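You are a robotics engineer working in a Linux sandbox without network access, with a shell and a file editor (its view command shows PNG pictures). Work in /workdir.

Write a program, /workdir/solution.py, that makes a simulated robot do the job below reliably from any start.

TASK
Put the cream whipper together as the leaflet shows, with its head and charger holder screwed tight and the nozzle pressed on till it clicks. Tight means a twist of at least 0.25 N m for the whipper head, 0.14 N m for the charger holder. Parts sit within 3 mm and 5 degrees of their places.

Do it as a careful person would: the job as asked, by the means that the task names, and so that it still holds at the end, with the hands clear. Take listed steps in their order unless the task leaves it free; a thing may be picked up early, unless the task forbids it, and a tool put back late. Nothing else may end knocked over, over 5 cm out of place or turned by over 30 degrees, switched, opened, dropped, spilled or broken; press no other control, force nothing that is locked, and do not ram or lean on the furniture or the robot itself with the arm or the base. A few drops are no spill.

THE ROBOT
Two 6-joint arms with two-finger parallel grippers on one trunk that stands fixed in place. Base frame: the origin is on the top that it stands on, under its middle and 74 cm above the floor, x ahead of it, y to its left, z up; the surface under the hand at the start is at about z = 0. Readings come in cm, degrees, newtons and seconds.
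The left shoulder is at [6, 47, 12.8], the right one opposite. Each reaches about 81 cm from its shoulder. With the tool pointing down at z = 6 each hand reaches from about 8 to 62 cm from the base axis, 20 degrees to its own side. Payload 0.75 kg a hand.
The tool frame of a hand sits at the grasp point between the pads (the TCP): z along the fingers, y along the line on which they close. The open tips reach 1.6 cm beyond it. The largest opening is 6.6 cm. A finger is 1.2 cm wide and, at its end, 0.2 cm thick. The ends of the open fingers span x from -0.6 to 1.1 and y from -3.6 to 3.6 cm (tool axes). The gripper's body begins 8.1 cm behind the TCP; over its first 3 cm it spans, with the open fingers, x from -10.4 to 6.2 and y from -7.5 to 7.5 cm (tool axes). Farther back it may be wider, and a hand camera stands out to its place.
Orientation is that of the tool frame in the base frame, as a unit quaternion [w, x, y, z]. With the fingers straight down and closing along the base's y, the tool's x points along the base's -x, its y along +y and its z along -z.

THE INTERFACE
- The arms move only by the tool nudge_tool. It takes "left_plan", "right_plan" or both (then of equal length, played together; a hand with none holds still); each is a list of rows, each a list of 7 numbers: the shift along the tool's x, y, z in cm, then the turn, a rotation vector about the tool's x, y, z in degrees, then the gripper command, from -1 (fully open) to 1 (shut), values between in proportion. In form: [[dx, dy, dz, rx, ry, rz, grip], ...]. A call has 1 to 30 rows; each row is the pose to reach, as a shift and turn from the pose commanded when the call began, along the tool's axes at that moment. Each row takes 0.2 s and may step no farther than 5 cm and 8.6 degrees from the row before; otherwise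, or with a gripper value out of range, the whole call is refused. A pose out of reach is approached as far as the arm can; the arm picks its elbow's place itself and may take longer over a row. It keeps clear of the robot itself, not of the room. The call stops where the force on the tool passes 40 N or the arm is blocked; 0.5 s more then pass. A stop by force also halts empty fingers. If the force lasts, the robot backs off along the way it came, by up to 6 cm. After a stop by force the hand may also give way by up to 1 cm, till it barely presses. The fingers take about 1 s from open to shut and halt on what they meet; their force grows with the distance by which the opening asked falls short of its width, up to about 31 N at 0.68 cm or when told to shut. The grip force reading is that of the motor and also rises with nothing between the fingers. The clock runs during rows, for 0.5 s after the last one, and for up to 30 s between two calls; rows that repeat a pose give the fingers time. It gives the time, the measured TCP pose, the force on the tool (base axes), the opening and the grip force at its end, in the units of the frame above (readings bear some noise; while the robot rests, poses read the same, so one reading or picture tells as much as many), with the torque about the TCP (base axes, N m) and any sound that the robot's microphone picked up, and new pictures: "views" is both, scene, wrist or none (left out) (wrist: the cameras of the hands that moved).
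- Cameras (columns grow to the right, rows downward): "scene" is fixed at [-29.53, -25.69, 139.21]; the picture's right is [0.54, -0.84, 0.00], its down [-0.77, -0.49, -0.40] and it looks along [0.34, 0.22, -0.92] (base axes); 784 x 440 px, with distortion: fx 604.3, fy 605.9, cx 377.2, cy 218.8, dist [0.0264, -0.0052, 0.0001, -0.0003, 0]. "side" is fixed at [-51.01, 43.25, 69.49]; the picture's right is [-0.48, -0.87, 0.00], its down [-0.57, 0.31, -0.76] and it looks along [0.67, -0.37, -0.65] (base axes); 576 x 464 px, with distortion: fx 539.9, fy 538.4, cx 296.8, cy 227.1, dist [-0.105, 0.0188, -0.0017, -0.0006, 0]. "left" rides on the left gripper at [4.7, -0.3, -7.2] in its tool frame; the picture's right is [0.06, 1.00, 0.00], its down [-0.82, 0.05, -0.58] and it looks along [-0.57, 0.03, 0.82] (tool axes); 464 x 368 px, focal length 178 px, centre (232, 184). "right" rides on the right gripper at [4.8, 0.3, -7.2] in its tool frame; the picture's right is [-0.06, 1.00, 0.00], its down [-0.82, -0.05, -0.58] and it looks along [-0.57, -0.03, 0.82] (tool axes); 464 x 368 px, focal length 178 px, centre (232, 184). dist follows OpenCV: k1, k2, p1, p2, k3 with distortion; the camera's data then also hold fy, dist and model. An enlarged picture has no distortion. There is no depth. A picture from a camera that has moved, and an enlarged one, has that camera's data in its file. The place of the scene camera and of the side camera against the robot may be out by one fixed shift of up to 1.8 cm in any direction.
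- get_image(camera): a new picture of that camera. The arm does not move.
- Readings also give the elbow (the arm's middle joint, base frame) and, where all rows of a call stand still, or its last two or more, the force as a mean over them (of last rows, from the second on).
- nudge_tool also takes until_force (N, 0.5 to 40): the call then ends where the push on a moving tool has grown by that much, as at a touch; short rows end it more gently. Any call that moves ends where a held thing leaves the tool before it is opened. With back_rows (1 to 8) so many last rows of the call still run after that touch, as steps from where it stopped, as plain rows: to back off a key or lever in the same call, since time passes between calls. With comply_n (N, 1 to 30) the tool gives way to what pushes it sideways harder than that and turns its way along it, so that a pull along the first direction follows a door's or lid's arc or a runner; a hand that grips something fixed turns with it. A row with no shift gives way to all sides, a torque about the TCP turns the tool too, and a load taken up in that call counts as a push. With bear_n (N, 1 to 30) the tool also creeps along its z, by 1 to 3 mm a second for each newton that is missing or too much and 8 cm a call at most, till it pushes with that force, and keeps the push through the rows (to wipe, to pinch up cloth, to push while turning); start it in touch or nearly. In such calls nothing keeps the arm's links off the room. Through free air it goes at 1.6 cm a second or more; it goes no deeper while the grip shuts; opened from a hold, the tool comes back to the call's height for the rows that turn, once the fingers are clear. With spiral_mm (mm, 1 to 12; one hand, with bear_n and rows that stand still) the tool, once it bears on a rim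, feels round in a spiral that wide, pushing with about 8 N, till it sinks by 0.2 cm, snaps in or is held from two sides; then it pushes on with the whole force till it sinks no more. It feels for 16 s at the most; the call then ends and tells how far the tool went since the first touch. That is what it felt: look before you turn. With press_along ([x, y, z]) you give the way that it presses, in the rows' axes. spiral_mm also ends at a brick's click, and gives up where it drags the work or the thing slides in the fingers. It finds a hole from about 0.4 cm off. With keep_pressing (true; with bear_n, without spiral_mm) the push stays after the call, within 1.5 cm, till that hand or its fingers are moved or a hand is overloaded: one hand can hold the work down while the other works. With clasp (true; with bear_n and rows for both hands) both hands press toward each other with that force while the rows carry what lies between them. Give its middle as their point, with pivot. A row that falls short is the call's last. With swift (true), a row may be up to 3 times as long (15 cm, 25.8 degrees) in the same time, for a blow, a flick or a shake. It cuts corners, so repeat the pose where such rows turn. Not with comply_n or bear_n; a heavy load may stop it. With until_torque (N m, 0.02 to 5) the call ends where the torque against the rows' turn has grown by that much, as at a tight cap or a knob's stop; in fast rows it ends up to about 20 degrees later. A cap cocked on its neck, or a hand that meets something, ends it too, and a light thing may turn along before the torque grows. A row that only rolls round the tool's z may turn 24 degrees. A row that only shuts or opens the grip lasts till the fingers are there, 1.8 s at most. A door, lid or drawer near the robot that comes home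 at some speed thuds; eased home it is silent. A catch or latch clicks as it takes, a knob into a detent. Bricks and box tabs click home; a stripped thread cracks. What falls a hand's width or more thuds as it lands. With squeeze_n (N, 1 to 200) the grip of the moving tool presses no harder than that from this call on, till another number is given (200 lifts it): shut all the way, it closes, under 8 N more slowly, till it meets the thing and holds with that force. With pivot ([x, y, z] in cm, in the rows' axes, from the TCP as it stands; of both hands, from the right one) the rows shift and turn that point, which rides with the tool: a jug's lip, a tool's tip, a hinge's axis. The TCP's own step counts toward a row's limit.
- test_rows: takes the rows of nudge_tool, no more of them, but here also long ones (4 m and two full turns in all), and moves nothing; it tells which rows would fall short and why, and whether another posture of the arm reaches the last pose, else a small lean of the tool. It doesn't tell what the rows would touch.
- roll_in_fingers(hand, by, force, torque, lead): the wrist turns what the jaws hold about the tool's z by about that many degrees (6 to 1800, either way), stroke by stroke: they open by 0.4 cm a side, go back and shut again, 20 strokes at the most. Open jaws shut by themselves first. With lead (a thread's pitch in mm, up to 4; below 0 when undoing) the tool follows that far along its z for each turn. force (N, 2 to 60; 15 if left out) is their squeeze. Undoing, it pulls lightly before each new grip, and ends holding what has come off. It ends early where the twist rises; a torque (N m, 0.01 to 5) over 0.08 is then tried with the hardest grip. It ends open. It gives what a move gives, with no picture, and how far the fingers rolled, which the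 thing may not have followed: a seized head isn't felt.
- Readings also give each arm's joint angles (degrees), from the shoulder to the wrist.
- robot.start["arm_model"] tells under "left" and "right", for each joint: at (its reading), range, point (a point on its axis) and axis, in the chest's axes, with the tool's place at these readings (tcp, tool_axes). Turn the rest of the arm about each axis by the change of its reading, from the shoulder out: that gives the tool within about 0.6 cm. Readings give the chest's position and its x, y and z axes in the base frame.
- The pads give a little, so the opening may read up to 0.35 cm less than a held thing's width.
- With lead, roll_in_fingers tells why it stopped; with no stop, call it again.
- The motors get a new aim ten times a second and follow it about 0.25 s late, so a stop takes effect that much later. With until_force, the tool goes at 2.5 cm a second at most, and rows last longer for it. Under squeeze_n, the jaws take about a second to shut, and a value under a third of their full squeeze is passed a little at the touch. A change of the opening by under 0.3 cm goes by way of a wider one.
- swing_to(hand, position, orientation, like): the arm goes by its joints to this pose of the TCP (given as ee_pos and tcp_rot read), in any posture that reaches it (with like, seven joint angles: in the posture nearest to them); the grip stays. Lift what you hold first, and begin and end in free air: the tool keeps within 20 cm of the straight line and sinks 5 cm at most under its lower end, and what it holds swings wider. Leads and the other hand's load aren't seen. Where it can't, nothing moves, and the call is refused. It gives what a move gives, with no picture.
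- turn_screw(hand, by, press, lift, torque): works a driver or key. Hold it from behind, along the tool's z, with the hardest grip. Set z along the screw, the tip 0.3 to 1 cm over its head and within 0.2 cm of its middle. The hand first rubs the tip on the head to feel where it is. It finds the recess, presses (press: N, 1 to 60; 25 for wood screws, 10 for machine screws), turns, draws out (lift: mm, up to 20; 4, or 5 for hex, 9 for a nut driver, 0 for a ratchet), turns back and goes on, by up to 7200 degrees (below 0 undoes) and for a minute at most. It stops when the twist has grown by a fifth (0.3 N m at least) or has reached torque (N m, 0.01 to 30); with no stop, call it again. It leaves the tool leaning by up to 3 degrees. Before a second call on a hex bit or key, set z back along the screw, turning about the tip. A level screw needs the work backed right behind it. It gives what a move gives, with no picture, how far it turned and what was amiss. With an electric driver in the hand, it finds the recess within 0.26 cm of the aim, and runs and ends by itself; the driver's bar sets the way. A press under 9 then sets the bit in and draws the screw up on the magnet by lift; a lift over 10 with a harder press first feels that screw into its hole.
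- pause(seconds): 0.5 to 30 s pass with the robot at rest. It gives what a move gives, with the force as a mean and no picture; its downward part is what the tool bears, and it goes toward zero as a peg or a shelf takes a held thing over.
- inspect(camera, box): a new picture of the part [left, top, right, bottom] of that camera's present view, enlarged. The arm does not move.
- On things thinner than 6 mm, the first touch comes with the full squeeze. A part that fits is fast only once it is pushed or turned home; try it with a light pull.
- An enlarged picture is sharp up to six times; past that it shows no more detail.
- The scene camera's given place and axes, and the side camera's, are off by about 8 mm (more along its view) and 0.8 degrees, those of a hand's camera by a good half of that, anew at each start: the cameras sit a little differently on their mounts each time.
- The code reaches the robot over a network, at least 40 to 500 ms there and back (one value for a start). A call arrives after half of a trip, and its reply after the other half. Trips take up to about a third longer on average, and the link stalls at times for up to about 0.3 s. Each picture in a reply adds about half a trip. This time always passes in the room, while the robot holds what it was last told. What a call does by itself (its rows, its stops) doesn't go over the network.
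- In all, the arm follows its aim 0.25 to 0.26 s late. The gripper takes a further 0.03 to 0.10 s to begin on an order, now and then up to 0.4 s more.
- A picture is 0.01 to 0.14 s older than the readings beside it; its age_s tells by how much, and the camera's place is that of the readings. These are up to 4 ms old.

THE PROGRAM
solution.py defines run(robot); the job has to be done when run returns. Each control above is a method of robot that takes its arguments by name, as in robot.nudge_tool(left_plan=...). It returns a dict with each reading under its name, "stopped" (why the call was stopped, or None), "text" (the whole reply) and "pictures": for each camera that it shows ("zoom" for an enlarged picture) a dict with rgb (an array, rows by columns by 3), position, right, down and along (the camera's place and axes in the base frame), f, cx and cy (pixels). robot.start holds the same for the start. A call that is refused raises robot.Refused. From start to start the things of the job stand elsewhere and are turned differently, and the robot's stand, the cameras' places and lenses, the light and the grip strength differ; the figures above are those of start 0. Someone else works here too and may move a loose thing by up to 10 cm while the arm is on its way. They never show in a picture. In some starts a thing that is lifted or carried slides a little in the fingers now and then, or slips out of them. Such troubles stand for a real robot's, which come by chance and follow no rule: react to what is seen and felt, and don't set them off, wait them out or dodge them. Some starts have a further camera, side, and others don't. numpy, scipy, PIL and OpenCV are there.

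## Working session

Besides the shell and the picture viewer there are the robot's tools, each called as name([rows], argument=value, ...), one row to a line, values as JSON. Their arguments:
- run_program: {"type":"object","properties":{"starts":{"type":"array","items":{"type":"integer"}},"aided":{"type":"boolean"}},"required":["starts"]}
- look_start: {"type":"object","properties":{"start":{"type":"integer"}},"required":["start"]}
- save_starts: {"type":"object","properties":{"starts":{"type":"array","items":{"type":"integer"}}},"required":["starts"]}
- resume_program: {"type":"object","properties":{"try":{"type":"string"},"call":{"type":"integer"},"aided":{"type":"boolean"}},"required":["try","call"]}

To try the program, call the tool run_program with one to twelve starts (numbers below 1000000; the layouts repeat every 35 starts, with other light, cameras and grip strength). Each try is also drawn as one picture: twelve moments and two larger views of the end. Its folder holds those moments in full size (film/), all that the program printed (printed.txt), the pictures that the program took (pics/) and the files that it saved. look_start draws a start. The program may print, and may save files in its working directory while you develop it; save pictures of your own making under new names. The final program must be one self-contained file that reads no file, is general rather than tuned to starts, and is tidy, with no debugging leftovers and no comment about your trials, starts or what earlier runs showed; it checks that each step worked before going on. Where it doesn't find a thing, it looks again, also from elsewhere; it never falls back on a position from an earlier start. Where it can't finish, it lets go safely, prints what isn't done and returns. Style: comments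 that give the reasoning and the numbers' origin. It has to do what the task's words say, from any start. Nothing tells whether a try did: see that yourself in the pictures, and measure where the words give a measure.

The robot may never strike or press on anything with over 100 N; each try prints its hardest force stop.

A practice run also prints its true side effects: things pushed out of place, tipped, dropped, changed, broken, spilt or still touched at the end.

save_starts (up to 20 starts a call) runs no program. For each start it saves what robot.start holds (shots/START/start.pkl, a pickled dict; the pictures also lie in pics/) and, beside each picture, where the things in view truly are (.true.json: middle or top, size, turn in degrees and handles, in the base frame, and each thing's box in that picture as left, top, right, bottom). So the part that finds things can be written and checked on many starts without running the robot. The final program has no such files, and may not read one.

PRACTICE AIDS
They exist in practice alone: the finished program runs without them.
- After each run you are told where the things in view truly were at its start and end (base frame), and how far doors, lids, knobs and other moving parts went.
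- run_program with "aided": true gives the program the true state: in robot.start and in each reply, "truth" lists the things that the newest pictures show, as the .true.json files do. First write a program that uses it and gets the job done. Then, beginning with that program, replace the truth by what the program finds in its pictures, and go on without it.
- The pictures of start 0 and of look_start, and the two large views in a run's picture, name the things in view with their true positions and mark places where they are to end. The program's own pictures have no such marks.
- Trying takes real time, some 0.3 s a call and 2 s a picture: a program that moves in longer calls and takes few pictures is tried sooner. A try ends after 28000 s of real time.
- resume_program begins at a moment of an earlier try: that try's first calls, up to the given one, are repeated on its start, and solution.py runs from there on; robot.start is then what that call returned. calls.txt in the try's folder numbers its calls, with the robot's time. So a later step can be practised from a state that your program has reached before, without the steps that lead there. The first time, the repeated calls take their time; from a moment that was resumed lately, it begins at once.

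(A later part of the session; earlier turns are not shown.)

```bash
cd /workdir; ls; wc -l src/*.py exp/dev.py; cat mk.sh
```

```text
__pycache__
cal6.pkl
cams.pkl
dv.py
exp
mk.sh
mont.py
pics
rp.py
runs
shots
solution.py
src
start0
t1.py
t10.py
t11.py
t12.py
t13.py
t14.py
t15.py
t16.py
t17.py
t18.py
t19.py
t2.py
t20.py
t21.py
t22.py
t23.py
t24.py
t25.py
t26.py
t27.py
t28.py
t3.py
t4.py
t5.py
t6.py
t7.py
t8.py
t9.py
tr.py
v
   90 src/a_math.py
  371 src/b_vision.py
  138 src/c_parts.py
   47 src/d_kin.py
  134 src/e_survey.py
  228 src/f_arm.py
   60 src/g_find.py
  237 src/h_eyes.py
  220 src/i_plan.py
  338 src/j_job.py
   13 src/z_run.py
   53 exp/dev.py
 1929 total
#!/bin/bash
# ./mk.sh = final program; ./mk.sh exp/dev.py [more] = with development wrapper (log.pkl, dev.txt in the run's folder)
cd /workdir
cat src/[a-z]_*.py "$@" > solution.py && python3 -m py_compile solution.py
```

```bash
cd /workdir; cat src/a_math.py src/c_parts.py src/d_kin.py
```

```text
import copy
import heapq
from collections import namedtuple

import cv2
import numpy as np
from scipy import ndimage
from scipy.linalg import block_diag
from scipy.optimize import least_squares
from scipy.spatial import ConvexHull
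from scipy.spatial.transform import Rotation

UP = np.array([0.0, 0.0, 1.0])


# ---------------------------------------------------------------- poses (cm, degrees)

def vec(*v):
    return np.array(v, float)


def unit(v):
    return v / np.maximum(np.linalg.norm(v, axis=-1, keepdims=True), 1e-9)


def norm(v):
    return float(np.linalg.norm(v))


def turn(v):
    """Rotation matrix of a rotation vector in degrees."""
    return cv2.Rodrigues(np.radians(np.asarray(v, float)))[0]


def turn_of(R):
    return np.degrees(cv2.Rodrigues(R)[0].ravel())


def spin(angle):
    return turn([0, 0, angle])


def pitch(angle):
    return turn([0, angle, 0])


def between(a, b):
    """The shortest rotation that takes direction a to direction b."""
    axis = np.cross(unit(a), unit(b))
    return turn(unit(axis) * np.degrees(np.arctan2(norm(axis), unit(a) @ unit(b))))


def angle_between(a, b):
    return float(np.degrees(np.arccos(np.clip(unit(a) @ unit(b), -1, 1))))


def bearing(v):
    return float(np.degrees(np.arctan2(v[1], v[0])))


def wrap(angle, period=360.0):
    return (angle + period / 2) % period - period / 2


class Pose:
    """A rigid placement; a @ b chains two of them, a(points) maps points."""

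    def __init__(self, p=(0, 0, 0), R=np.eye(3)):
        self.p, self.R = np.array(p, float), np.array(R, float)

    def __matmul__(self, other):
        return Pose(self(other.p), self.R @ other.R)

    def __call__(self, points):
        return np.asarray(points, float) @ self.R.T + self.p

    def inv(self):
        return Pose(-self.R.T @ self.p, self.R.T)

    def moved(self, shift, rotation=(0, 0, 0)):
        """Shifted and turned about its own origin, both given in the outer axes."""
        return Pose(self.p + shift, turn(rotation) @ self.R)

    @property
    def axis(self):
        return self.R[:, 2]

    @property
    def yaw(self):
        return bearing(self.R[:, 0])


# ---------------------------------------------------------------- the things (cm; measured in enlarged pictures)

MID = (0, 0)
ALL = (-1, 99)
HEAD_TOP, INLET_TOP, STEM_TOP = 2.9, 4.4, 4.13
INLET, STEM = (1.37, 0), (-1.76, 0)


def hoops(*sizes, n=8):
    """Points on level circles (radius, height)."""
    a = np.linspace(0, 2 * np.pi, n, endpoint=False)
    return np.concatenate([np.c_[r * np.cos(a), r * np.sin(a), z + 0 * a] for r, z in sizes])


def halo(r, top, foot=0.0):
    """Points round an upright cylinder's outline for a camera toward +x: before its foot, beside it, past its top."""
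    return np.array([p for p in hoops((r, foot)) if p[0] > -0.01] + [p for p in hoops((r, top)) if p[0] < 0.01]
                    + [(0, s * r, foot + f * (top - foot)) for s in (-1, 1) for f in (0.33, 0.67)])


def box(*ranges):
    return np.stack(np.meshgrid(*ranges), -1).reshape(-1, 3).astype(float)


def edges(corners, cue):
    """The sides of a flat polygon, given counterclockwise, as lines."""
    corners = [vec(*c) for c in corners]
    normal = np.cross(corners[1] - corners[0], corners[2] - corners[1])
    return [(a, b, unit(np.cross(b - a, normal)), cue) for a, b in zip(corners, corners[1:] + corners[:1])]


LEVER = Pose((-1.0, 2.85, 3.85), turn([17, 0, 0])), vec(0.58, 1.45, 0.16)
SQUARE = np.array([(-1, -1, 1), (1, -1, 1), (1, 1, 1), (-1, 1, 1)])

BOTTLE = Shape([(MID, [(0, 0), (3.12, 0), (3.12, 0.95), (3.05, 1.0), (3.05, 9.7), (2.93, 10.25), (2.35, 11.6),
                       (2.35, 13.4), (2.14, 13.4), (2.14, 2), (0, 2)], ANY, (5, 11))],
               [(MID, 2.14, 13.4, LIGHTER), (MID, 2.34, 13.4, DARKER), (MID, 3.12, 0.02, LIGHTER), (MID, 3.05, 1.01, DARKER)],
               colour=("dark", hoops((0.7, 13.4), (1.6, 13.4)), halo(3.7, 13.4, 2)))
FLANK = Shape([(MID, BOTTLE.solids[0][1], ANY, (1, 10))])  # all that a camera beside the bottle sees of it
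GASKET = Shape([(MID, [(1.62, 0), (1.85, 0), (2.05, 0.4), (2.05, 0.66), (2.35, 0.66), (2.35, 1.06), (2.3, 1.1),
                       (1.57, 1.1), (1.62, 0)], FROM_BLUE, (0.6, 1.2))],
               [(MID, 1.62, 0.02, TO_BLUE)],
               colour=("blue", hoops((1.95, 1.1), n=12), np.r_[halo(2.9, 1.1, 0.4), hoops((0.5, 0.5), n=6)]))
HEAD = Shape([(MID, [(0, 0), (2.9, 0), (2.92, HEAD_TOP - 0.16), (2.78, HEAD_TOP), (0, HEAD_TOP)], ANY, ALL),
              (INLET, [(0, 2), (1.04, 2), (1.04, INLET_TOP - 0.1), (0.95, INLET_TOP), (0.7, INLET_TOP),
                       (0.48, INLET_TOP - 0.3), (0.48, 3), (0, 3)], None, ALL),
              (STEM, [(0, 2), (0.43, 2), (0.43, STEM_TOP - 0.15), (0.3, STEM_TOP), (0, STEM_TOP)], None, ALL)],
             [(MID, 2.78, HEAD_TOP, DARKER), (INLET, 0.7, INLET_TOP, LIGHTER), (INLET, 0.95, INLET_TOP, DARKER),
              (INLET, 1.04, 2.98, LIGHTER), (STEM, 0.3, STEM_TOP, DARKER), (STEM, 0.43, 2.98, LIGHTER)],
             edges(LEVER[0](SQUARE * LEVER[1]), LIGHTER), [LEVER],
             colour=("pale", hoops((1.2, HEAD_TOP), (2.4, HEAD_TOP), n=10), halo(3.5, HEAD_TOP)))
CHARGER = Shape([(MID, [(0, 0), (0.4, 0), (0.4, 0.9), (0.87, 1.9), (0.87, 5.6), (0.8, 5.94), (0.62, 6.22), (0.34, 6.41),
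                        (0, 6.48)], FROM_GOLD, ALL)],
                colour=("gold", hoops((0.45, 2), (0.45, 3.7), (0.45, 5.4), n=4), halo(1.4, 6, 1.5)))
HOLDER = Shape([(MID, [(0, 0), (1.44, 0), (1.44, 6.69), (0.95, 7.2), (0, 7.2)], LIGHTER, ALL)],
               [(MID, 0.93, 7.2, DARKER)],
               colour=("dark", hoops((0.9, 0.3), (0.9, 2.5), (0.9, 4.5), (1.0, 6.6), n=4), halo(2.0, 7)))
NOZZLE = Shape([(MID, [(0, 0), (0.87, 0), (0.79, 1.0), (0.77, 2), (0.77, 2.1), (0, 2.1)], FROM_GREY, (-1, 2)),
                (MID, [(0, 1.9), (0.77, 1.9), (0.77, 2), (0.74, 3.0), (0.46, 4.28), (0.43, 4.4), (0.27, 4.4), (0.27, 3), (0, 3)],
                 FROM_WHITE, (2, 4.3))],
               [(MID, 0.27, 4.4, LIGHTER), (MID, 0.43, 4.4, DARKER)],
               colour=("pale", hoops((0.4, 2.2), (0.4, 3.2), (0.4, 4.2), n=4), halo(1.5, 3.8)))
BLOCK = Shape([(MID, [(0, 0), (2.5, 0), (2.5, 3.2), (0, 3.2)], None, ALL)], [(MID, 1.0, 3.2, LIGHTER)],
              edges(SQUARE * (3, 2.5, 3.2), ANY),
              colour=("wood", hoops((1.6, 3.2), (2.2, 3.2)), halo(4.2, 3.2)))


def on_board(*rows):
    """Points of the leaflet's slanted board from (across, up) in cm; it faces -y."""
    return np.array([(u, -9.65 + 0.48 * v, 0.88 * v) for u, v in rows])


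LEAFLET = Shape([], lines=edges(on_board((-21, 0), (21, 0), (21, 30), (-21, 30)), FROM_WHITE),
                colour=("paper", on_board(*[(u, 1) for u in range(-20, 21, 4)], *[(u, v) for u in (-20, 20) for v in (3, 8, 13, 18)]),
                        on_board(*[(u, -1.3) for u in range(-20, 21, 4)], *[(u, v) for u in (-22.5, 22.5) for v in (0, 1, 2, 8, 12)])))
LEAFLET.middle, LEAFLET.radius, LEAFLET.height = vec(0, -2.5, 13), 22.0, 26.5

# The most telling things come first, so that a search can leave out the places that they take up.
SHAPES = dict(gasket=GASKET, block=BLOCK, charger=CHARGER, bottle=BOTTLE, holder=HOLDER, head=HEAD, nozzle=NOZZLE)
# The score from which a find counts: between the worst of the thing itself and the best of look-alikes.
SURE = dict(gasket=0.3, block=0.38, charger=0.24, bottle=0.2, holder=0.34, head=0.17, nozzle=0.22)

# What an arm has to keep clear of, as convex solids.
HULLS = dict(leaflet=Hull(np.r_[box((-21, 21), (-9.7, 9.7), (0,)), box((-21, 21), (4, 6), (26.5,))]),
             gasket=Hull(hoops((2.4, 0), (2.4, 1.1), n=12)), block=Hull(box((-3, 3), (-2.5, 2.5), (0, 3.2))),
             charger=Hull(hoops((1, 0), (1, 6.5))), holder=Hull(hoops((1.5, 0), (1.5, 7.2))),
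             bottle=Hull(hoops((3.2, 0), (3.2, 10), (2.4, 13.4), n=12)), head=Hull(hoops((3, 0), (3, 3), (2.3, 4.4), n=12)),
             lever=Hull(LEVER[0](box((-1, 1), (-1, 1), (-1, 1)) * LEVER[1])), nozzle=Hull(hoops((0.9, 0), (0.6, 4.4))))
# The robot's own fixed parts: the trunk's foot, pole and head, and each arm's plate, turret and box.
FIXED = [Hull(hoops((4.9, 0), (4.9, 4), (3.7, 10), n=12)),
         Hull(np.r_[hoops((2.3, 10)) + (-1, 0, 0), hoops((2.3, 54)) + (-15.5, 0, 0)]),
         Hull(np.r_[box((-18, -12), (-3, 3), (54,)), box((-16, -7), (-5, 5), (62, 69))]),
         *[Hull(points + (6, y, 0)) for y in (-47, 47)
           for points in (hoops((11, 0), (11, 2)), hoops((7, 0), (7, 16)), box((-21, -7), (-5, 5), (0, 5)))]]

# Tool frame, y counted from a finger's inner face; triangulated from hand pictures at four openings.
TIP, TIP_X = 1.6, 0.33  # the tips end 1.6 cm beyond the TCP; their middle lies a little toward the hand camera
FINGER_EDGES = [((0.79, 0.243, 1.39), (1.28, 1.152, -0.82), (1, 0.5, 0.4)),
                ((0.82, -0.01, 1.58), (-0.05, -0.01, 1.585), (0, -1, 1)),
                ((-0.263, 0.0, 1.4), (-2.01, 0.497, -2.955), (-1, -1, 0.3))]
FINGER_HULL = [(0.95, -0.1, 1.75), (-0.3, -0.1, 1.75), (0.95, 0.35, 1.75), (1.75, 0.55, -2.5), (1.85, 2.2, -2.5),
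               (2.7, 1.0, -5), (2.7, 3.2, -5), (-2.85, 0.55, -5.4), (2.7, 4.2, -8), (-3.5, 4.2, -8), (-3.5, 0.8, -8)]


def on_finger(points, opening, side):
    return (np.array(points, float) + (0, opening / 2, 0)) * (1, side, 1)


def finger_edges(opening):
    """The fingers as a shape; fitting it tells how the hand camera sits on the hand."""
    shape = Shape([], lines=[(on_finger(a, opening, s), on_finger(b, opening, s), vec(*out) * (1, s, 1), LIGHTER)
                             for a, b, out in FINGER_EDGES for s in (-1, 1)])
    shape.radius, shape.middle = opening / 2 + 1, vec(0, 0, 0.5)
    return shape


def finger_hulls(opening):
    return [Hull(on_finger(FINGER_HULL, opening, side)) for side in (-1, 1)]


# How a part is held: the height above its foot at which the pads pinch it, how far the tips reach past that, and the
# opening that then reads.
Grip = namedtuple("Grip", "height depth width")
GRIPS = dict(bottle=Grip(12.3, 0.2, 4.6), gasket=Grip(0.88, 0.43, 4.57), head=Grip(1.0, 0.2, 5.73),
             charger=Grip(4.2, 0.2, 1.59), holder=Grip(4.9, 0.2, 2.74), nozzle=Grip(2.7, 0.2, 1.31))
# Where it goes, in the leaflet's order: on which part and where on that; the heights of its foot above that part's
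# where it passes over everything, begins to enter and comes to rest; and how far aside it must be to let the hand
# camera see the seat.
Seat = namedtuple("Seat", "on at over entry rest aside")
SEATS = dict(gasket=Seat("bottle", MID, 13.4, 13.4, 12.8, 4.2), head=Seat("bottle", MID, 13.9, 13.9, 12.8, 4.4),
             charger=Seat("head", INLET, 4.5, INLET_TOP, 3.0, 2.0), holder=Seat("head", INLET, 9.5, INLET_TOP, 3.8, 2.5),
             nozzle=Seat("head", STEM, 4.5, STEM_TOP, 3.6, 0.0))
# The threads: cm a turn, degrees from resting to seated, and the wrist torques (N m) to aim at and to be content with.
# These lie above the 0.25 and 0.14 asked for by the wrist's friction and the reading's noise, 0.04 each.
Thread = namedtuple("Thread", "lead travel aim enough")
THREADS = dict(head=Thread(0.3, 1080, 0.42, 0.33), holder=Thread(0.2, 1070, 0.27, 0.22))


# ---------------------------------------------------------------- arm geometry

# Lengths and joint ranges as in robot.start["arm_model"]. Angles here are: waist, shoulder, elbow, forearm roll,
# wrist pitch, wrist roll, all right-handed (the left arm's readings mirror the three rolls).
SHOULDER = {"left": vec(6, 47, 12.8), "right": vec(6, -47, 12.8)}
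UPPER, FORE, HAND = vec(6, 0, 30), 30.0, 19.97
LOWEST, HIGHEST = vec(-175, -104, 2, -175, -105, -175), vec(175, 70, 178, 175, 126, 175)


def links(side, a):
    """Elbow point, wrist point and tool pose for joint angles a."""
    R = spin(a[0]) @ pitch(a[1])
    elbow = SHOULDER[side] + R @ UPPER
    R = R @ pitch(a[2])
    wrist = elbow + FORE * R[:, 2]
    R = R @ spin(a[3]) @ pitch(a[4]) @ spin(a[5])
    return elbow, wrist, Pose(wrist + HAND * R[:, 2], R)


def joints(side, tool, like):
    """Joint angles (elbow up, wrist most like the given angles) that give this tool pose, or None if too far."""
    w = tool.p - HAND * tool.axis - SHOULDER[side]
    d, upper = norm(w), norm(UPPER)
    if not 8 < d < upper + FORE - 0.01:
        return None
    sight = np.degrees(np.arctan2(np.hypot(w[0], w[1]), w[2]))
    arm = sight - np.degrees(np.arccos((d * d + upper ** 2 - FORE ** 2) / (2 * d * upper)))
    fore = sight + np.degrees(np.arccos((d * d + FORE ** 2 - upper ** 2) / (2 * d * FORE)))
    shoulder = arm - bearing(UPPER[::-2])
    M = (spin(bearing(w)) @ pitch(fore)).T @ tool.R
    bend = np.degrees(np.arccos(np.clip(M[2, 2], -1, 1)))
    twist = bearing(M[:, 2])
    last = bearing(((spin(twist) @ pitch(bend)).T @ M)[:, 0])
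    wrists = [like[3:] + wrap(vec(*wrist) - like[3:]) for wrist in ((twist, bend, last), (twist + 180, -bend, last + 180))]
    wrist = min(wrists, key=lambda v: norm((v - like[3:]) * (1, 2, 0.3)))
    return vec(bearing(w), shoulder, fore - shoulder, *wrist)


def hinges(side, a):
    """A point on each joint's axis and the axis' direction."""
    elbow, wrist, tool = links(side, a)
    across = spin(a[0])[:, 1]
    fore = unit(wrist - elbow)
    points = [SHOULDER[side], SHOULDER[side], elbow, wrist, wrist, wrist]
    return np.array(points), np.array([UP, across, across, fore, turn(fore * a[3]) @ across, tool.axis])
```

```bash
cd /workdir; cat src/b_vision.py
```

```text
# ---------------------------------------------------------------- pictures and outlines

def grid(xs, ys):
    return np.stack(np.meshgrid(xs, ys, [0.0], indexing="ij"), -1).reshape(-1, 3)


TABLE = grid(np.arange(-4, 25), np.arange(-35, 36))  # between the arms' bases there is mostly bare table


class View:
    """A picture and its camera. Edges are sought in two channels: brightness and warmth (red against blue)."""

    def __init__(self, picture, pose=None):
        self.rgb = picture["rgb"]
        self.h, self.w = self.rgb.shape[:2]
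        axes = np.c_[picture["right"], picture["down"], picture["along"]]
        self.given = Pose(picture["position"], Rotation.from_matrix(axes).as_matrix())
        self.pose = pose or self.given
        self.f = vec(picture["f"], picture.get("fy", picture["f"]))
        self.centre = vec(picture["cx"], picture["cy"]) - 0.5  # array indices name pixel centres
        self.k = list(picture.get("dist", (0, 0)))[:2]
        self.covers = []  # (shape, pose) of what is known to stand in the way, such as the fingers
        self._slopes, self._tints = {}, None

    def pixels(self, points):
        q = self.pose.inv()(points)
        xy = q[..., :2] / np.maximum(q[..., 2:], 0.5)
        r2 = np.minimum((xy ** 2).sum(-1, keepdims=True), 1.0)
        return self.centre + self.f * xy * (1 + self.k[0] * r2 + self.k[1] * r2 ** 2)

    def rays(self, pixels):
        xy = raw = (np.asarray(pixels, float) - self.centre) / self.f
        for _ in range(4 if any(self.k) else 0):
            r2 = (xy ** 2).sum(-1, keepdims=True)
            xy = raw / (1 + self.k[0] * r2 + self.k[1] * r2 ** 2)
        return np.concatenate([xy, np.ones_like(xy[..., :1])], -1) @ self.pose.R.T

    def on_level(self, pixels, z):
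        """Where the pixels' rays meet the level plane at height z."""
        d = self.rays(pixels)
        return self.pose.p + d * ((z - self.pose.p[2]) / np.minimum(d[..., 2], -1e-3))[..., None]

    def scale(self, point):
        """Pixels per cm at a point."""
        return self.f[0] / max((point - self.pose.p) @ self.pose.axis, 1.0)

    def inside(self, uv, margin=2):
        return ((uv[..., 0] > margin) & (uv[..., 0] < self.w - 1 - margin)
                & (uv[..., 1] > margin) & (uv[..., 1] < self.h - 1 - margin))

    def sample(self, image, points):
        """The values of a picture-sized map where points (n, m, 3) show; NaN outside the picture."""
        uv = self.pixels(points).astype(np.float32)
        uv[(points - self.pose.p) @ self.pose.axis < 1] = -9
        return np.concatenate([cv2.remap(image, part[..., 0], part[..., 1], cv2.INTER_LINEAR, borderValue=np.nan)
                               for part in np.array_split(uv, len(uv) // 30000 + 1)])  # OpenCV's limit on rows

    def tint(self, name):
        """How much each pixel has a colour (0 to 1). Colours count from the table's, which cancels light and cast."""
        if self._tints is None:
            rgb = np.log(cv2.GaussianBlur(self.rgb.astype(np.float32), (0, 0), 0.7) + 4)
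            warm, light = rgb[..., 0] - rgb[..., 2], rgb.mean(2)
            w, l = (self.sample(image, TABLE[None])[0] for image in (warm, light))
            seen = np.isfinite(w)
            w, l = (w[seen], l[seen]) if seen.sum() > 100 else (warm[::4, ::4].ravel(), light[::4, ::4].ravel())
            table = (l > np.percentile(l, 85) - 0.5) & (w > np.percentile(w, 80) - 0.1)  # light and warm, unlike the floor
            warm, light = warm - np.median(w[table]), light - np.median(l[table])

            def ramp(x, zero, one):
                return np.clip((x - zero) / (one - zero), 0, 1)

            # Measured against the table (log of red over blue, log of brightness): gasket -1.1, -0.2; charger
            # 1.1, -0.9; block 0.5, -0.2; holder -0.25, -1.2; head -0.3, 0.45; nozzle -0.14, 0; bottle's mouth -0.2, -2.
            dark, blue = ramp(light, -0.35, -0.8), ramp(warm, -0.5, -0.8)
            self._tints = dict(blue=blue, gold=ramp(warm, 0.3, 0.8), dark=dark * ramp(warm, 0.4, 0.2),
                               wood=ramp(warm, 0.1, 0.3), pale=ramp(warm, -0.01, -0.14) * (1 - dark) * (1 - blue),
                               paper=ramp(warm, -0.02, -0.08) * (1 - dark), table=ramp(np.abs(warm), 0.13, 0.07) * (1 - dark))
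        return self._tints[name]

    def slopes(self, blur):
        """Gradients (brightness u, v, warmth u, v), scaled so that a step reads as its relative height."""
        if blur not in self._slopes:
            rgb = self.rgb.astype(np.float32)
            grey = cv2.GaussianBlur(rgb.mean(2), (0, 0), blur)
            floor = 0.25 * np.percentile(grey, 75) + 4  # keeps the grain of dark areas from counting
            warm = cv2.GaussianBlur(rgb[..., 0] - rgb[..., 2], (0, 0), blur) / (grey + floor)
            level = cv2.GaussianBlur(grey, (0, 0), 2 * blur + 1) + floor
            gain = 2.5 * np.hypot(blur, 0.8) / 8
            self._slopes[blur] = gain * np.dstack([
                cv2.Sobel(grey, -1, 1, 0) / level, cv2.Sobel(grey, -1, 0, 1) / level,
                cv2.Sobel(warm, -1, 1, 0), cv2.Sobel(warm, -1, 0, 1)])
        return self._slopes[blur]

    def edge_strength(self, uv, normal, cue, blur):
        """How well pixels uv (n, m, 2) show an edge with these normals (n, 2) and cues (n, 2)."""
        uv = uv.astype(np.float32)
        g = cv2.remap(self.slopes(blur), uv[..., 0], uv[..., 1], cv2.INTER_LINEAR)
        nu, nv = normal[:, :1], normal[:, 1:]
        across = np.stack([g[..., 0] * nu + g[..., 1] * nv, g[..., 2] * nu + g[..., 3] * nv])
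        along = np.stack([g[..., 1] * nu - g[..., 0] * nv, g[..., 3] * nu - g[..., 2] * nv])
        w = cue.T[:, :, None]
        signed = (w * across).sum(0) - np.abs((w * along).sum(0))
        either = np.hypot(*across) - np.hypot(*along)
        return np.maximum(np.where(cue.any(1)[:, None], signed, either), 0)


# What changes on crossing an edge outward, as weights on (brightness, warmth).
ANY, LIGHTER, DARKER = (0, 0), (1, 0), (-1, 0)
FROM_BLUE, TO_BLUE, FROM_GOLD, FROM_WHITE, FROM_GREY = (0, 0.7), (0, -0.7), (0, -0.8), (-0.6, 2), (1.5, 1.5)


class Shape:
    """A part as turned solids plus the marked edges that show well in a picture."""

    def __init__(self, solids, rings=(), lines=(), blocks=(), colour=None):
        # solid: (centre xy, closed profile [(r, z)] running outward, up and back in, cue or None, z range)
        # ring: (centre xy, r, z, cue); line: (start, end, outward, cue); block: (pose, half sizes)
        self.solids = [(vec(*c, 0), np.array(p, float), cue, span) for c, p, cue, span in solids]
        # colour: (tint, points that have it, points that have not), in a frame whose x points toward the camera
        self.rings, self.lines, self.blocks, self.colour = rings, lines, blocks, colour
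        self.round = not lines
        self.height = max([p[:, 1].max() for _, p, _, _ in self.solids], default=0.0)
        self.radius = max([p[:, 0].max() + norm(c) for c, p, _, _ in self.solids], default=1.0)
        self.middle = vec(0, 0, self.height / 2)
        self.sections = []
        for _, profile, _, _ in self.solids:  # cross-sections at 0.2 mm, shaved so that an edge can't hide itself
            both = np.r_[profile, profile[::-1] * (-1, 1)]
            mask = np.zeros((int(self.height * 50) + 10, 400), np.uint8)
            cv2.fillPoly(mask, [np.int32(np.round(both * 50)) + (200, 5)], 1)
            self.sections.append(cv2.erode(mask, np.ones((3, 3), np.uint8))[:, 200:] > 0)

    def contains(self, q):
        hit = np.zeros(q.shape[:-1], bool)
        for (c, _, _, _), section in zip(self.solids, self.sections):
            i = np.clip(np.round(q[..., 2] * 50).astype(int) + 5, 0, len(section) - 1)
            j = np.minimum(np.round(np.hypot(q[..., 0] - c[0], q[..., 1] - c[1]) * 50).astype(int), 199)
            hit |= section[i, j]
        for pose, half in self.blocks:
            hit |= (np.abs(pose.inv()(q)) < np.array(half) - 0.03).all(-1)
        return hit

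    def hides(self, points, eye):
        """Which points (own frame) this shape hides from the eye."""
        d = unit(eye - points)
        reach = np.hypot(self.radius, self.height / 2) + 1.5
        start = np.maximum(((self.middle - points) * d).sum(1) - reach, 0.06)
        t = start[:, None] + 2 * reach * np.linspace(0, 1, 70) ** 1.5
        return self.contains(points[:, None] + t[..., None] * d[:, None]).any(1)

    def outline(self, eye, step):
        """Rows (point, tangent, outward, cue, edge number) of the edges seen from the eye, in the own frame."""
        rows = []

        def add(points, tangent, outward, cue, number):
            n = len(points)
            rows.append(np.c_[points, np.broadcast_to(tangent, (n, 3)), np.broadcast_to(outward, (n, 3)),
                              np.broadcast_to(cue, (n, 2)), np.full(n, number)])

        def circle(r):
            a = np.linspace(0, 2 * np.pi, max(10, int(2 * np.pi * r / step)), endpoint=False)
            return np.c_[np.cos(a), np.sin(a), 0 * a], np.c_[-np.sin(a), np.cos(a), 0 * a]

        def spaced(a, b):
            n = max(1, int(round(norm(b - a) / step)))
            return a + (b - a) * ((np.arange(n) + 0.5) / n)[:, None]

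        for number, (c, r, z, cue) in enumerate(self.rings):
            radial, tangent = circle(r)
            add(vec(*c, z) + r * radial, tangent, radial, cue, number)
        for number, (a, b, outward, cue) in enumerate(self.lines, 50):
            add(spaced(a, b), unit(b - a), outward, cue, number)
        for index, (c, profile, cue, span) in enumerate(self.solids):
            if cue is None:
                continue
            e = eye - c
            rho, phi = max(np.hypot(e[0], e[1]), 1e-6), np.arctan2(e[1], e[0])
            normals = unit(np.diff(profile, axis=0))[:, ::-1] * (1, -1)
            for i, ((r, z), (nr, nz)) in enumerate(zip(profile, normals)):
                r2, z2 = profile[i + 1]
                number = 100 * (index + 1) + i
                if i and r > 0 and span[0] <= z <= span[1]:  # a corner is outline where one of its faces turns away
                    radial, tangent = circle(r)
                    mr, mz = normals[i - 1]
                    lean = radial @ e - r
                    keep = (mr * lean + mz * (e[2] - z)) * (nr * lean + nz * (e[2] - z)) < 0
                    if mr * nz - mz * nr > 0 and keep.any():
                        add((c + z * UP + r * radial)[keep], tangent[keep],
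                            ((nr + mr) * radial + (nz + mz) * UP)[keep], cue, number)
                cosine = (nr * r + nz * (z - e[2])) / (nr * rho) if nr > 0.05 else 2
                if abs(cosine) < 1 and span[0] <= min(z, z2) and max(z, z2) <= span[1]:
                    for a in (phi + np.arccos(cosine), phi - np.arccos(cosine)):  # the two grazing lines of a cone
                        radial = vec(np.cos(a), np.sin(a), 0)
                        p, q = c + r * radial + z * UP, c + r2 * radial + z2 * UP
                        add(spaced(p, q), unit(q - p), nr * radial + nz * UP, cue, number + 50)
        rows = np.concatenate(rows) if rows else np.zeros((0, 12))
        return rows[~self.hides(rows[:, :3], eye)]


class Outline:
    """The edges of a placed shape that a view should show."""

    def __init__(self, view, shape, pose, others=(), spacing=4.0, clip=True):
        step = np.clip(spacing / view.scale(pose(shape.middle)), 0.06, 0.7)
        rows = shape.outline(pose.inv()(view.pose.p), step)
        self.total = max(len(rows), 1)
        points = pose(rows[:, :3])
        keep = (points - view.pose.p) @ view.pose.axis > 1
        for other, place in [*others, *view.covers]:
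            keep &= ~other.hides(place.inv()(points), place.inv()(view.pose.p))
        uv = view.pixels(points)
        if clip:
            keep &= view.inside(uv)
        rows, self.points, self.uv = rows[keep], points[keep], uv[keep]
        self.local, self.cue, self.number = rows[:, :3], rows[:, 9:11], rows[:, 11].astype(int)
        tangent = view.pixels(self.points + 0.01 * rows[:, 3:6] @ pose.R.T) - self.uv
        outward = view.pixels(self.points + 0.01 * rows[:, 6:9] @ pose.R.T) - self.uv
        normal = unit(tangent[:, ::-1] * (1, -1))
        self.normal = normal * np.where((normal * outward).sum(1) < 0, -1, 1)[:, None]
        self.view = view

    def __len__(self):
        return len(self.uv)

    def offsets(self, reach):
        """For each point the distance (px, outward) to the likeliest edge within reach, and the trust in it."""
        blur = 0.8 if reach < 5 else 1.5
        t = np.arange(-1.5 * reach - 1, 1.5 * reach + 1.01, 0.5)
        s = self.view.edge_strength(self.uv[:, None] + t[:, None] * self.normal[:, None], self.normal, self.cue, blur)
        peak = np.zeros(s.shape, bool)
        peak[:, 1:-1] = (s[:, 1:-1] >= s[:, :-2]) & (s[:, 1:-1] > s[:, 2:])
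        merit = peak * s ** 2 / (s ** 2 + 0.12 ** 2)
        best = np.clip((merit * np.exp(-0.5 * (t / reach) ** 2)).argmax(1), 2, len(t) - 3)
        n = np.arange(len(s))
        left, mid, right = s[n, best - 2], s[n, best], s[n, best + 2]
        shift = np.clip(0.5 * (right - left) / np.maximum(2 * mid - left - right, 1e-6), -0.5, 0.5)
        return t[best] + shift, merit[n, best]

    def best_shift(self, reach, blur=1.5):
        """The shift in the picture (px) that lays the outline best on edges, and its merit (0 to 1)."""
        axis = np.arange(-reach, reach + 0.01, max(blur, reach / 45))
        shifts = np.stack(np.meshgrid(axis, axis), -1).reshape(-1, 2)
        pick = slice(None, None, max(1, len(self) // 120))
        s = self.view.edge_strength(self.uv[pick, None] + shifts, self.normal[pick], self.cue[pick], blur)
        merit = (s / (s + 0.1)).mean(0) * (1 - 0.1 * (shifts ** 2).sum(1) / reach ** 2)
        return shifts[merit.argmax()], float(merit.max())

    def sensitivity(self, origin):
        """Outward pixel motion per cm of shift and per degree of turn about the origin (n, 6)."""
        d = np.stack([((self.view.pixels(self.points + 0.01 * e) - self.uv) * self.normal).sum(1) / 0.01
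                      for e in np.eye(3)], 1)
        return np.c_[d, np.radians(np.cross(self.points - origin, d))]


def fit(view, shape, pose, loose, reach=0.0, others=(), origin=None, depths=(0,)):
    """Lay a shape on the picture's edges, starting from a guess.

    loose: how far the guess may be out (shifts in cm, then turns in degrees about the origin, in the outer axes).
    reach: pixels within which the outline is first sought as a whole, at each of the depths (cm farther away).
    """
    origin = shape.middle if origin is None else origin
    loose = np.asarray(loose, float)
    outline = Outline(view, shape, pose, others)
    if len(outline) < 8:
        return Fit(view, shape, pose, outline)
    moved, best = np.zeros(6), -1
    for depth in depths if reach else ():
        away = depth * unit(pose(origin) - view.pose.p)
        outline = Outline(view, shape, pose.moved(away), others)
        shift, merit = outline.best_shift(reach, 1.5 if view.scale(pose.p) * shape.radius > 15 else 0.8)
        if merit > best:
            J = outline.sensitivity(pose(origin))[:, :3]
            across = np.linalg.solve(J.T @ J + np.diag(loose[:3] ** -2.0) * 10, J.T @ (outline.normal @ shift))
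            moved[:3], best = away + across, merit
    pose = pose.moved(moved[:3])
    widest = np.clip(0.17 * view.scale(pose.p), 2.0, 8.0)
    for window in np.geomspace(widest, 1.5, 6):
        outline = Outline(view, shape, pose, others, spacing=np.clip(view.scale(pose.p) / 8, 1.5, 4))
        if len(outline) < 8:
            break
        gaps, trust = outline.offsets(window)
        J = outline.sensitivity(pose(origin))
        step = np.zeros(6)
        for _ in range(3):
            w = trust / (1 + ((gaps - J @ step) / (window / 2)) ** 2) * min(1, 60 / len(gaps)) / (window / 3) ** 2
            step = np.linalg.solve(J.T @ (w[:, None] * J) + np.diag(loose ** -2), J.T @ (w * gaps) - moved / loose ** 2)
        moved += step
        centre = pose(origin)
        pose = Pose(centre + step[:3], turn(step[3:]) @ pose.R) @ Pose(-origin)
    return Fit(view, shape, pose, Outline(view, shape, pose, others, spacing=np.clip(view.scale(pose.p) / 8, 1.5, 4)))


class Fit:
    """A fitted pose; merit is the share of its visible outline that lies on an edge, shown the share that is visible."""

    def __init__(self, view, shape, pose, outline):
        self.view, self.shape, self.pose, self.outline = view, shape, pose, outline
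        self.shown, self.merit = len(outline) / outline.total, 0.0
        if len(outline) >= 8:
            slack = 0.6 + 0.02 * view.scale(pose.p)  # the models are good to about 0.2 mm
            self.gaps, trust = outline.offsets(1.5 * slack)
            self.trust = trust / (1 + (self.gaps / slack) ** 4)
            self.merit = float(self.trust.mean())

    def evidence(self):
        """(S, b): the edges say S @ move = b for a small move of the shape about its middle, in units of the error."""
        middle = self.pose(self.shape.middle)
        scale = self.view.scale(middle)
        bias = 0.012 + 0.2 / scale  # cm by which an edge may be misplaced all round
        w = np.sqrt(self.trust * min(1, 30 / len(self.trust))) / (bias * scale)
        Q, S = np.linalg.qr(self.outline.sensitivity(middle) * w[:, None])
        ray = middle - self.view.pose.p
        doubt = np.diag([0.04 ** 2] * 3 + [(0.1 + np.degrees(bias / max(self.shape.height, self.shape.radius))) ** 2] * 3)
        doubt[:3, :3] += np.outer(ray, ray) * (0.003 + bias / self.shape.radius) ** 2  # size tells depth only roughly
        white = np.linalg.inv(np.linalg.cholesky(np.eye(6) + S @ doubt @ S.T))
        return white @ S, white @ Q.T @ (w * self.gaps)


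def colour_match(view, shape, spots, yaw=None):
    """For each spot, how much more of the shape's colour lies where it would stand than around it (up to 1)."""
    x = unit((view.pose.p - spots) * (1, 1, 0)) if yaw is None else np.broadcast_to(spin(yaw)[:, 0], spots.shape)
    frames = np.stack([x, np.cross(UP, x), 0 * x + UP], 1)
    tint, inner, outer = shape.colour

    def share(image, probes):  # what lies outside the picture counts against, once it is more than a third
        values = view.sample(image, spots[:, None] + probes @ frames)
        return np.nansum(values, 1) / np.maximum(np.isfinite(values).sum(1), 0.67 * len(probes))

    return share(view.tint(tint), inner) + share((1 - view.tint(tint)) * (0.4 + 0.6 * view.tint("table")), outer) - 1


def peaks(points, scores, apart, least, count):
    """Indices of the best scores whose points lie apart."""
    scores, found = scores.copy(), []
    while len(scores) and len(found) < count and scores.max() > least:
        found.append(int(scores.argmax()))
        scores[np.linalg.norm(points - points[found[-1]], axis=1) < apart] = -1
    return found


class Hull:
    """A convex solid. Distances are taken to its faces' planes, which errs on the safe side at edges."""

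    def __init__(self, corners):
        self.faces = np.unique(ConvexHull(corners).equations.round(6), axis=0)

    def distance(self, points):
        return (points @ self.faces[:, :3].T + self.faces[:, 3]).max(-1)

    def hides(self, points, eye):
        """Clips each line of sight against the faces; it is hidden if a piece is left."""
        far, near = points @ self.faces[:, :3].T + self.faces[:, 3] + 0.05, self.faces[:, :3] @ eye + self.faces[:, 3] + 0.05
        t = near / np.where(np.abs(near - far) < 1e-9, 1e-9, near - far)
        enter, leave = np.where(near > far, t, 0).max(1), np.where(near > far, 1, t).min(1)
        return np.maximum(enter, 0) < np.minimum(leave, 1)


class Balls:
    """A solid made of balls, given as rows (x, y, z, radius)."""

    def __init__(self, rows):
        self.centres, self.radii = rows[:, :3], rows[:, 3]

    def distance(self, points):
        return (np.linalg.norm(points[..., None, :] - self.centres, axis=-1) - self.radii).min(-1)

    def hides(self, points, eye):
        c, length = self.centres - eye, np.linalg.norm(points - eye, axis=1, keepdims=True)
        along = (points - eye) @ c.T / length
        return ((along > 0) & (along < length) & ((c ** 2).sum(1) - along ** 2 < self.radii ** 2)).any(1)
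```

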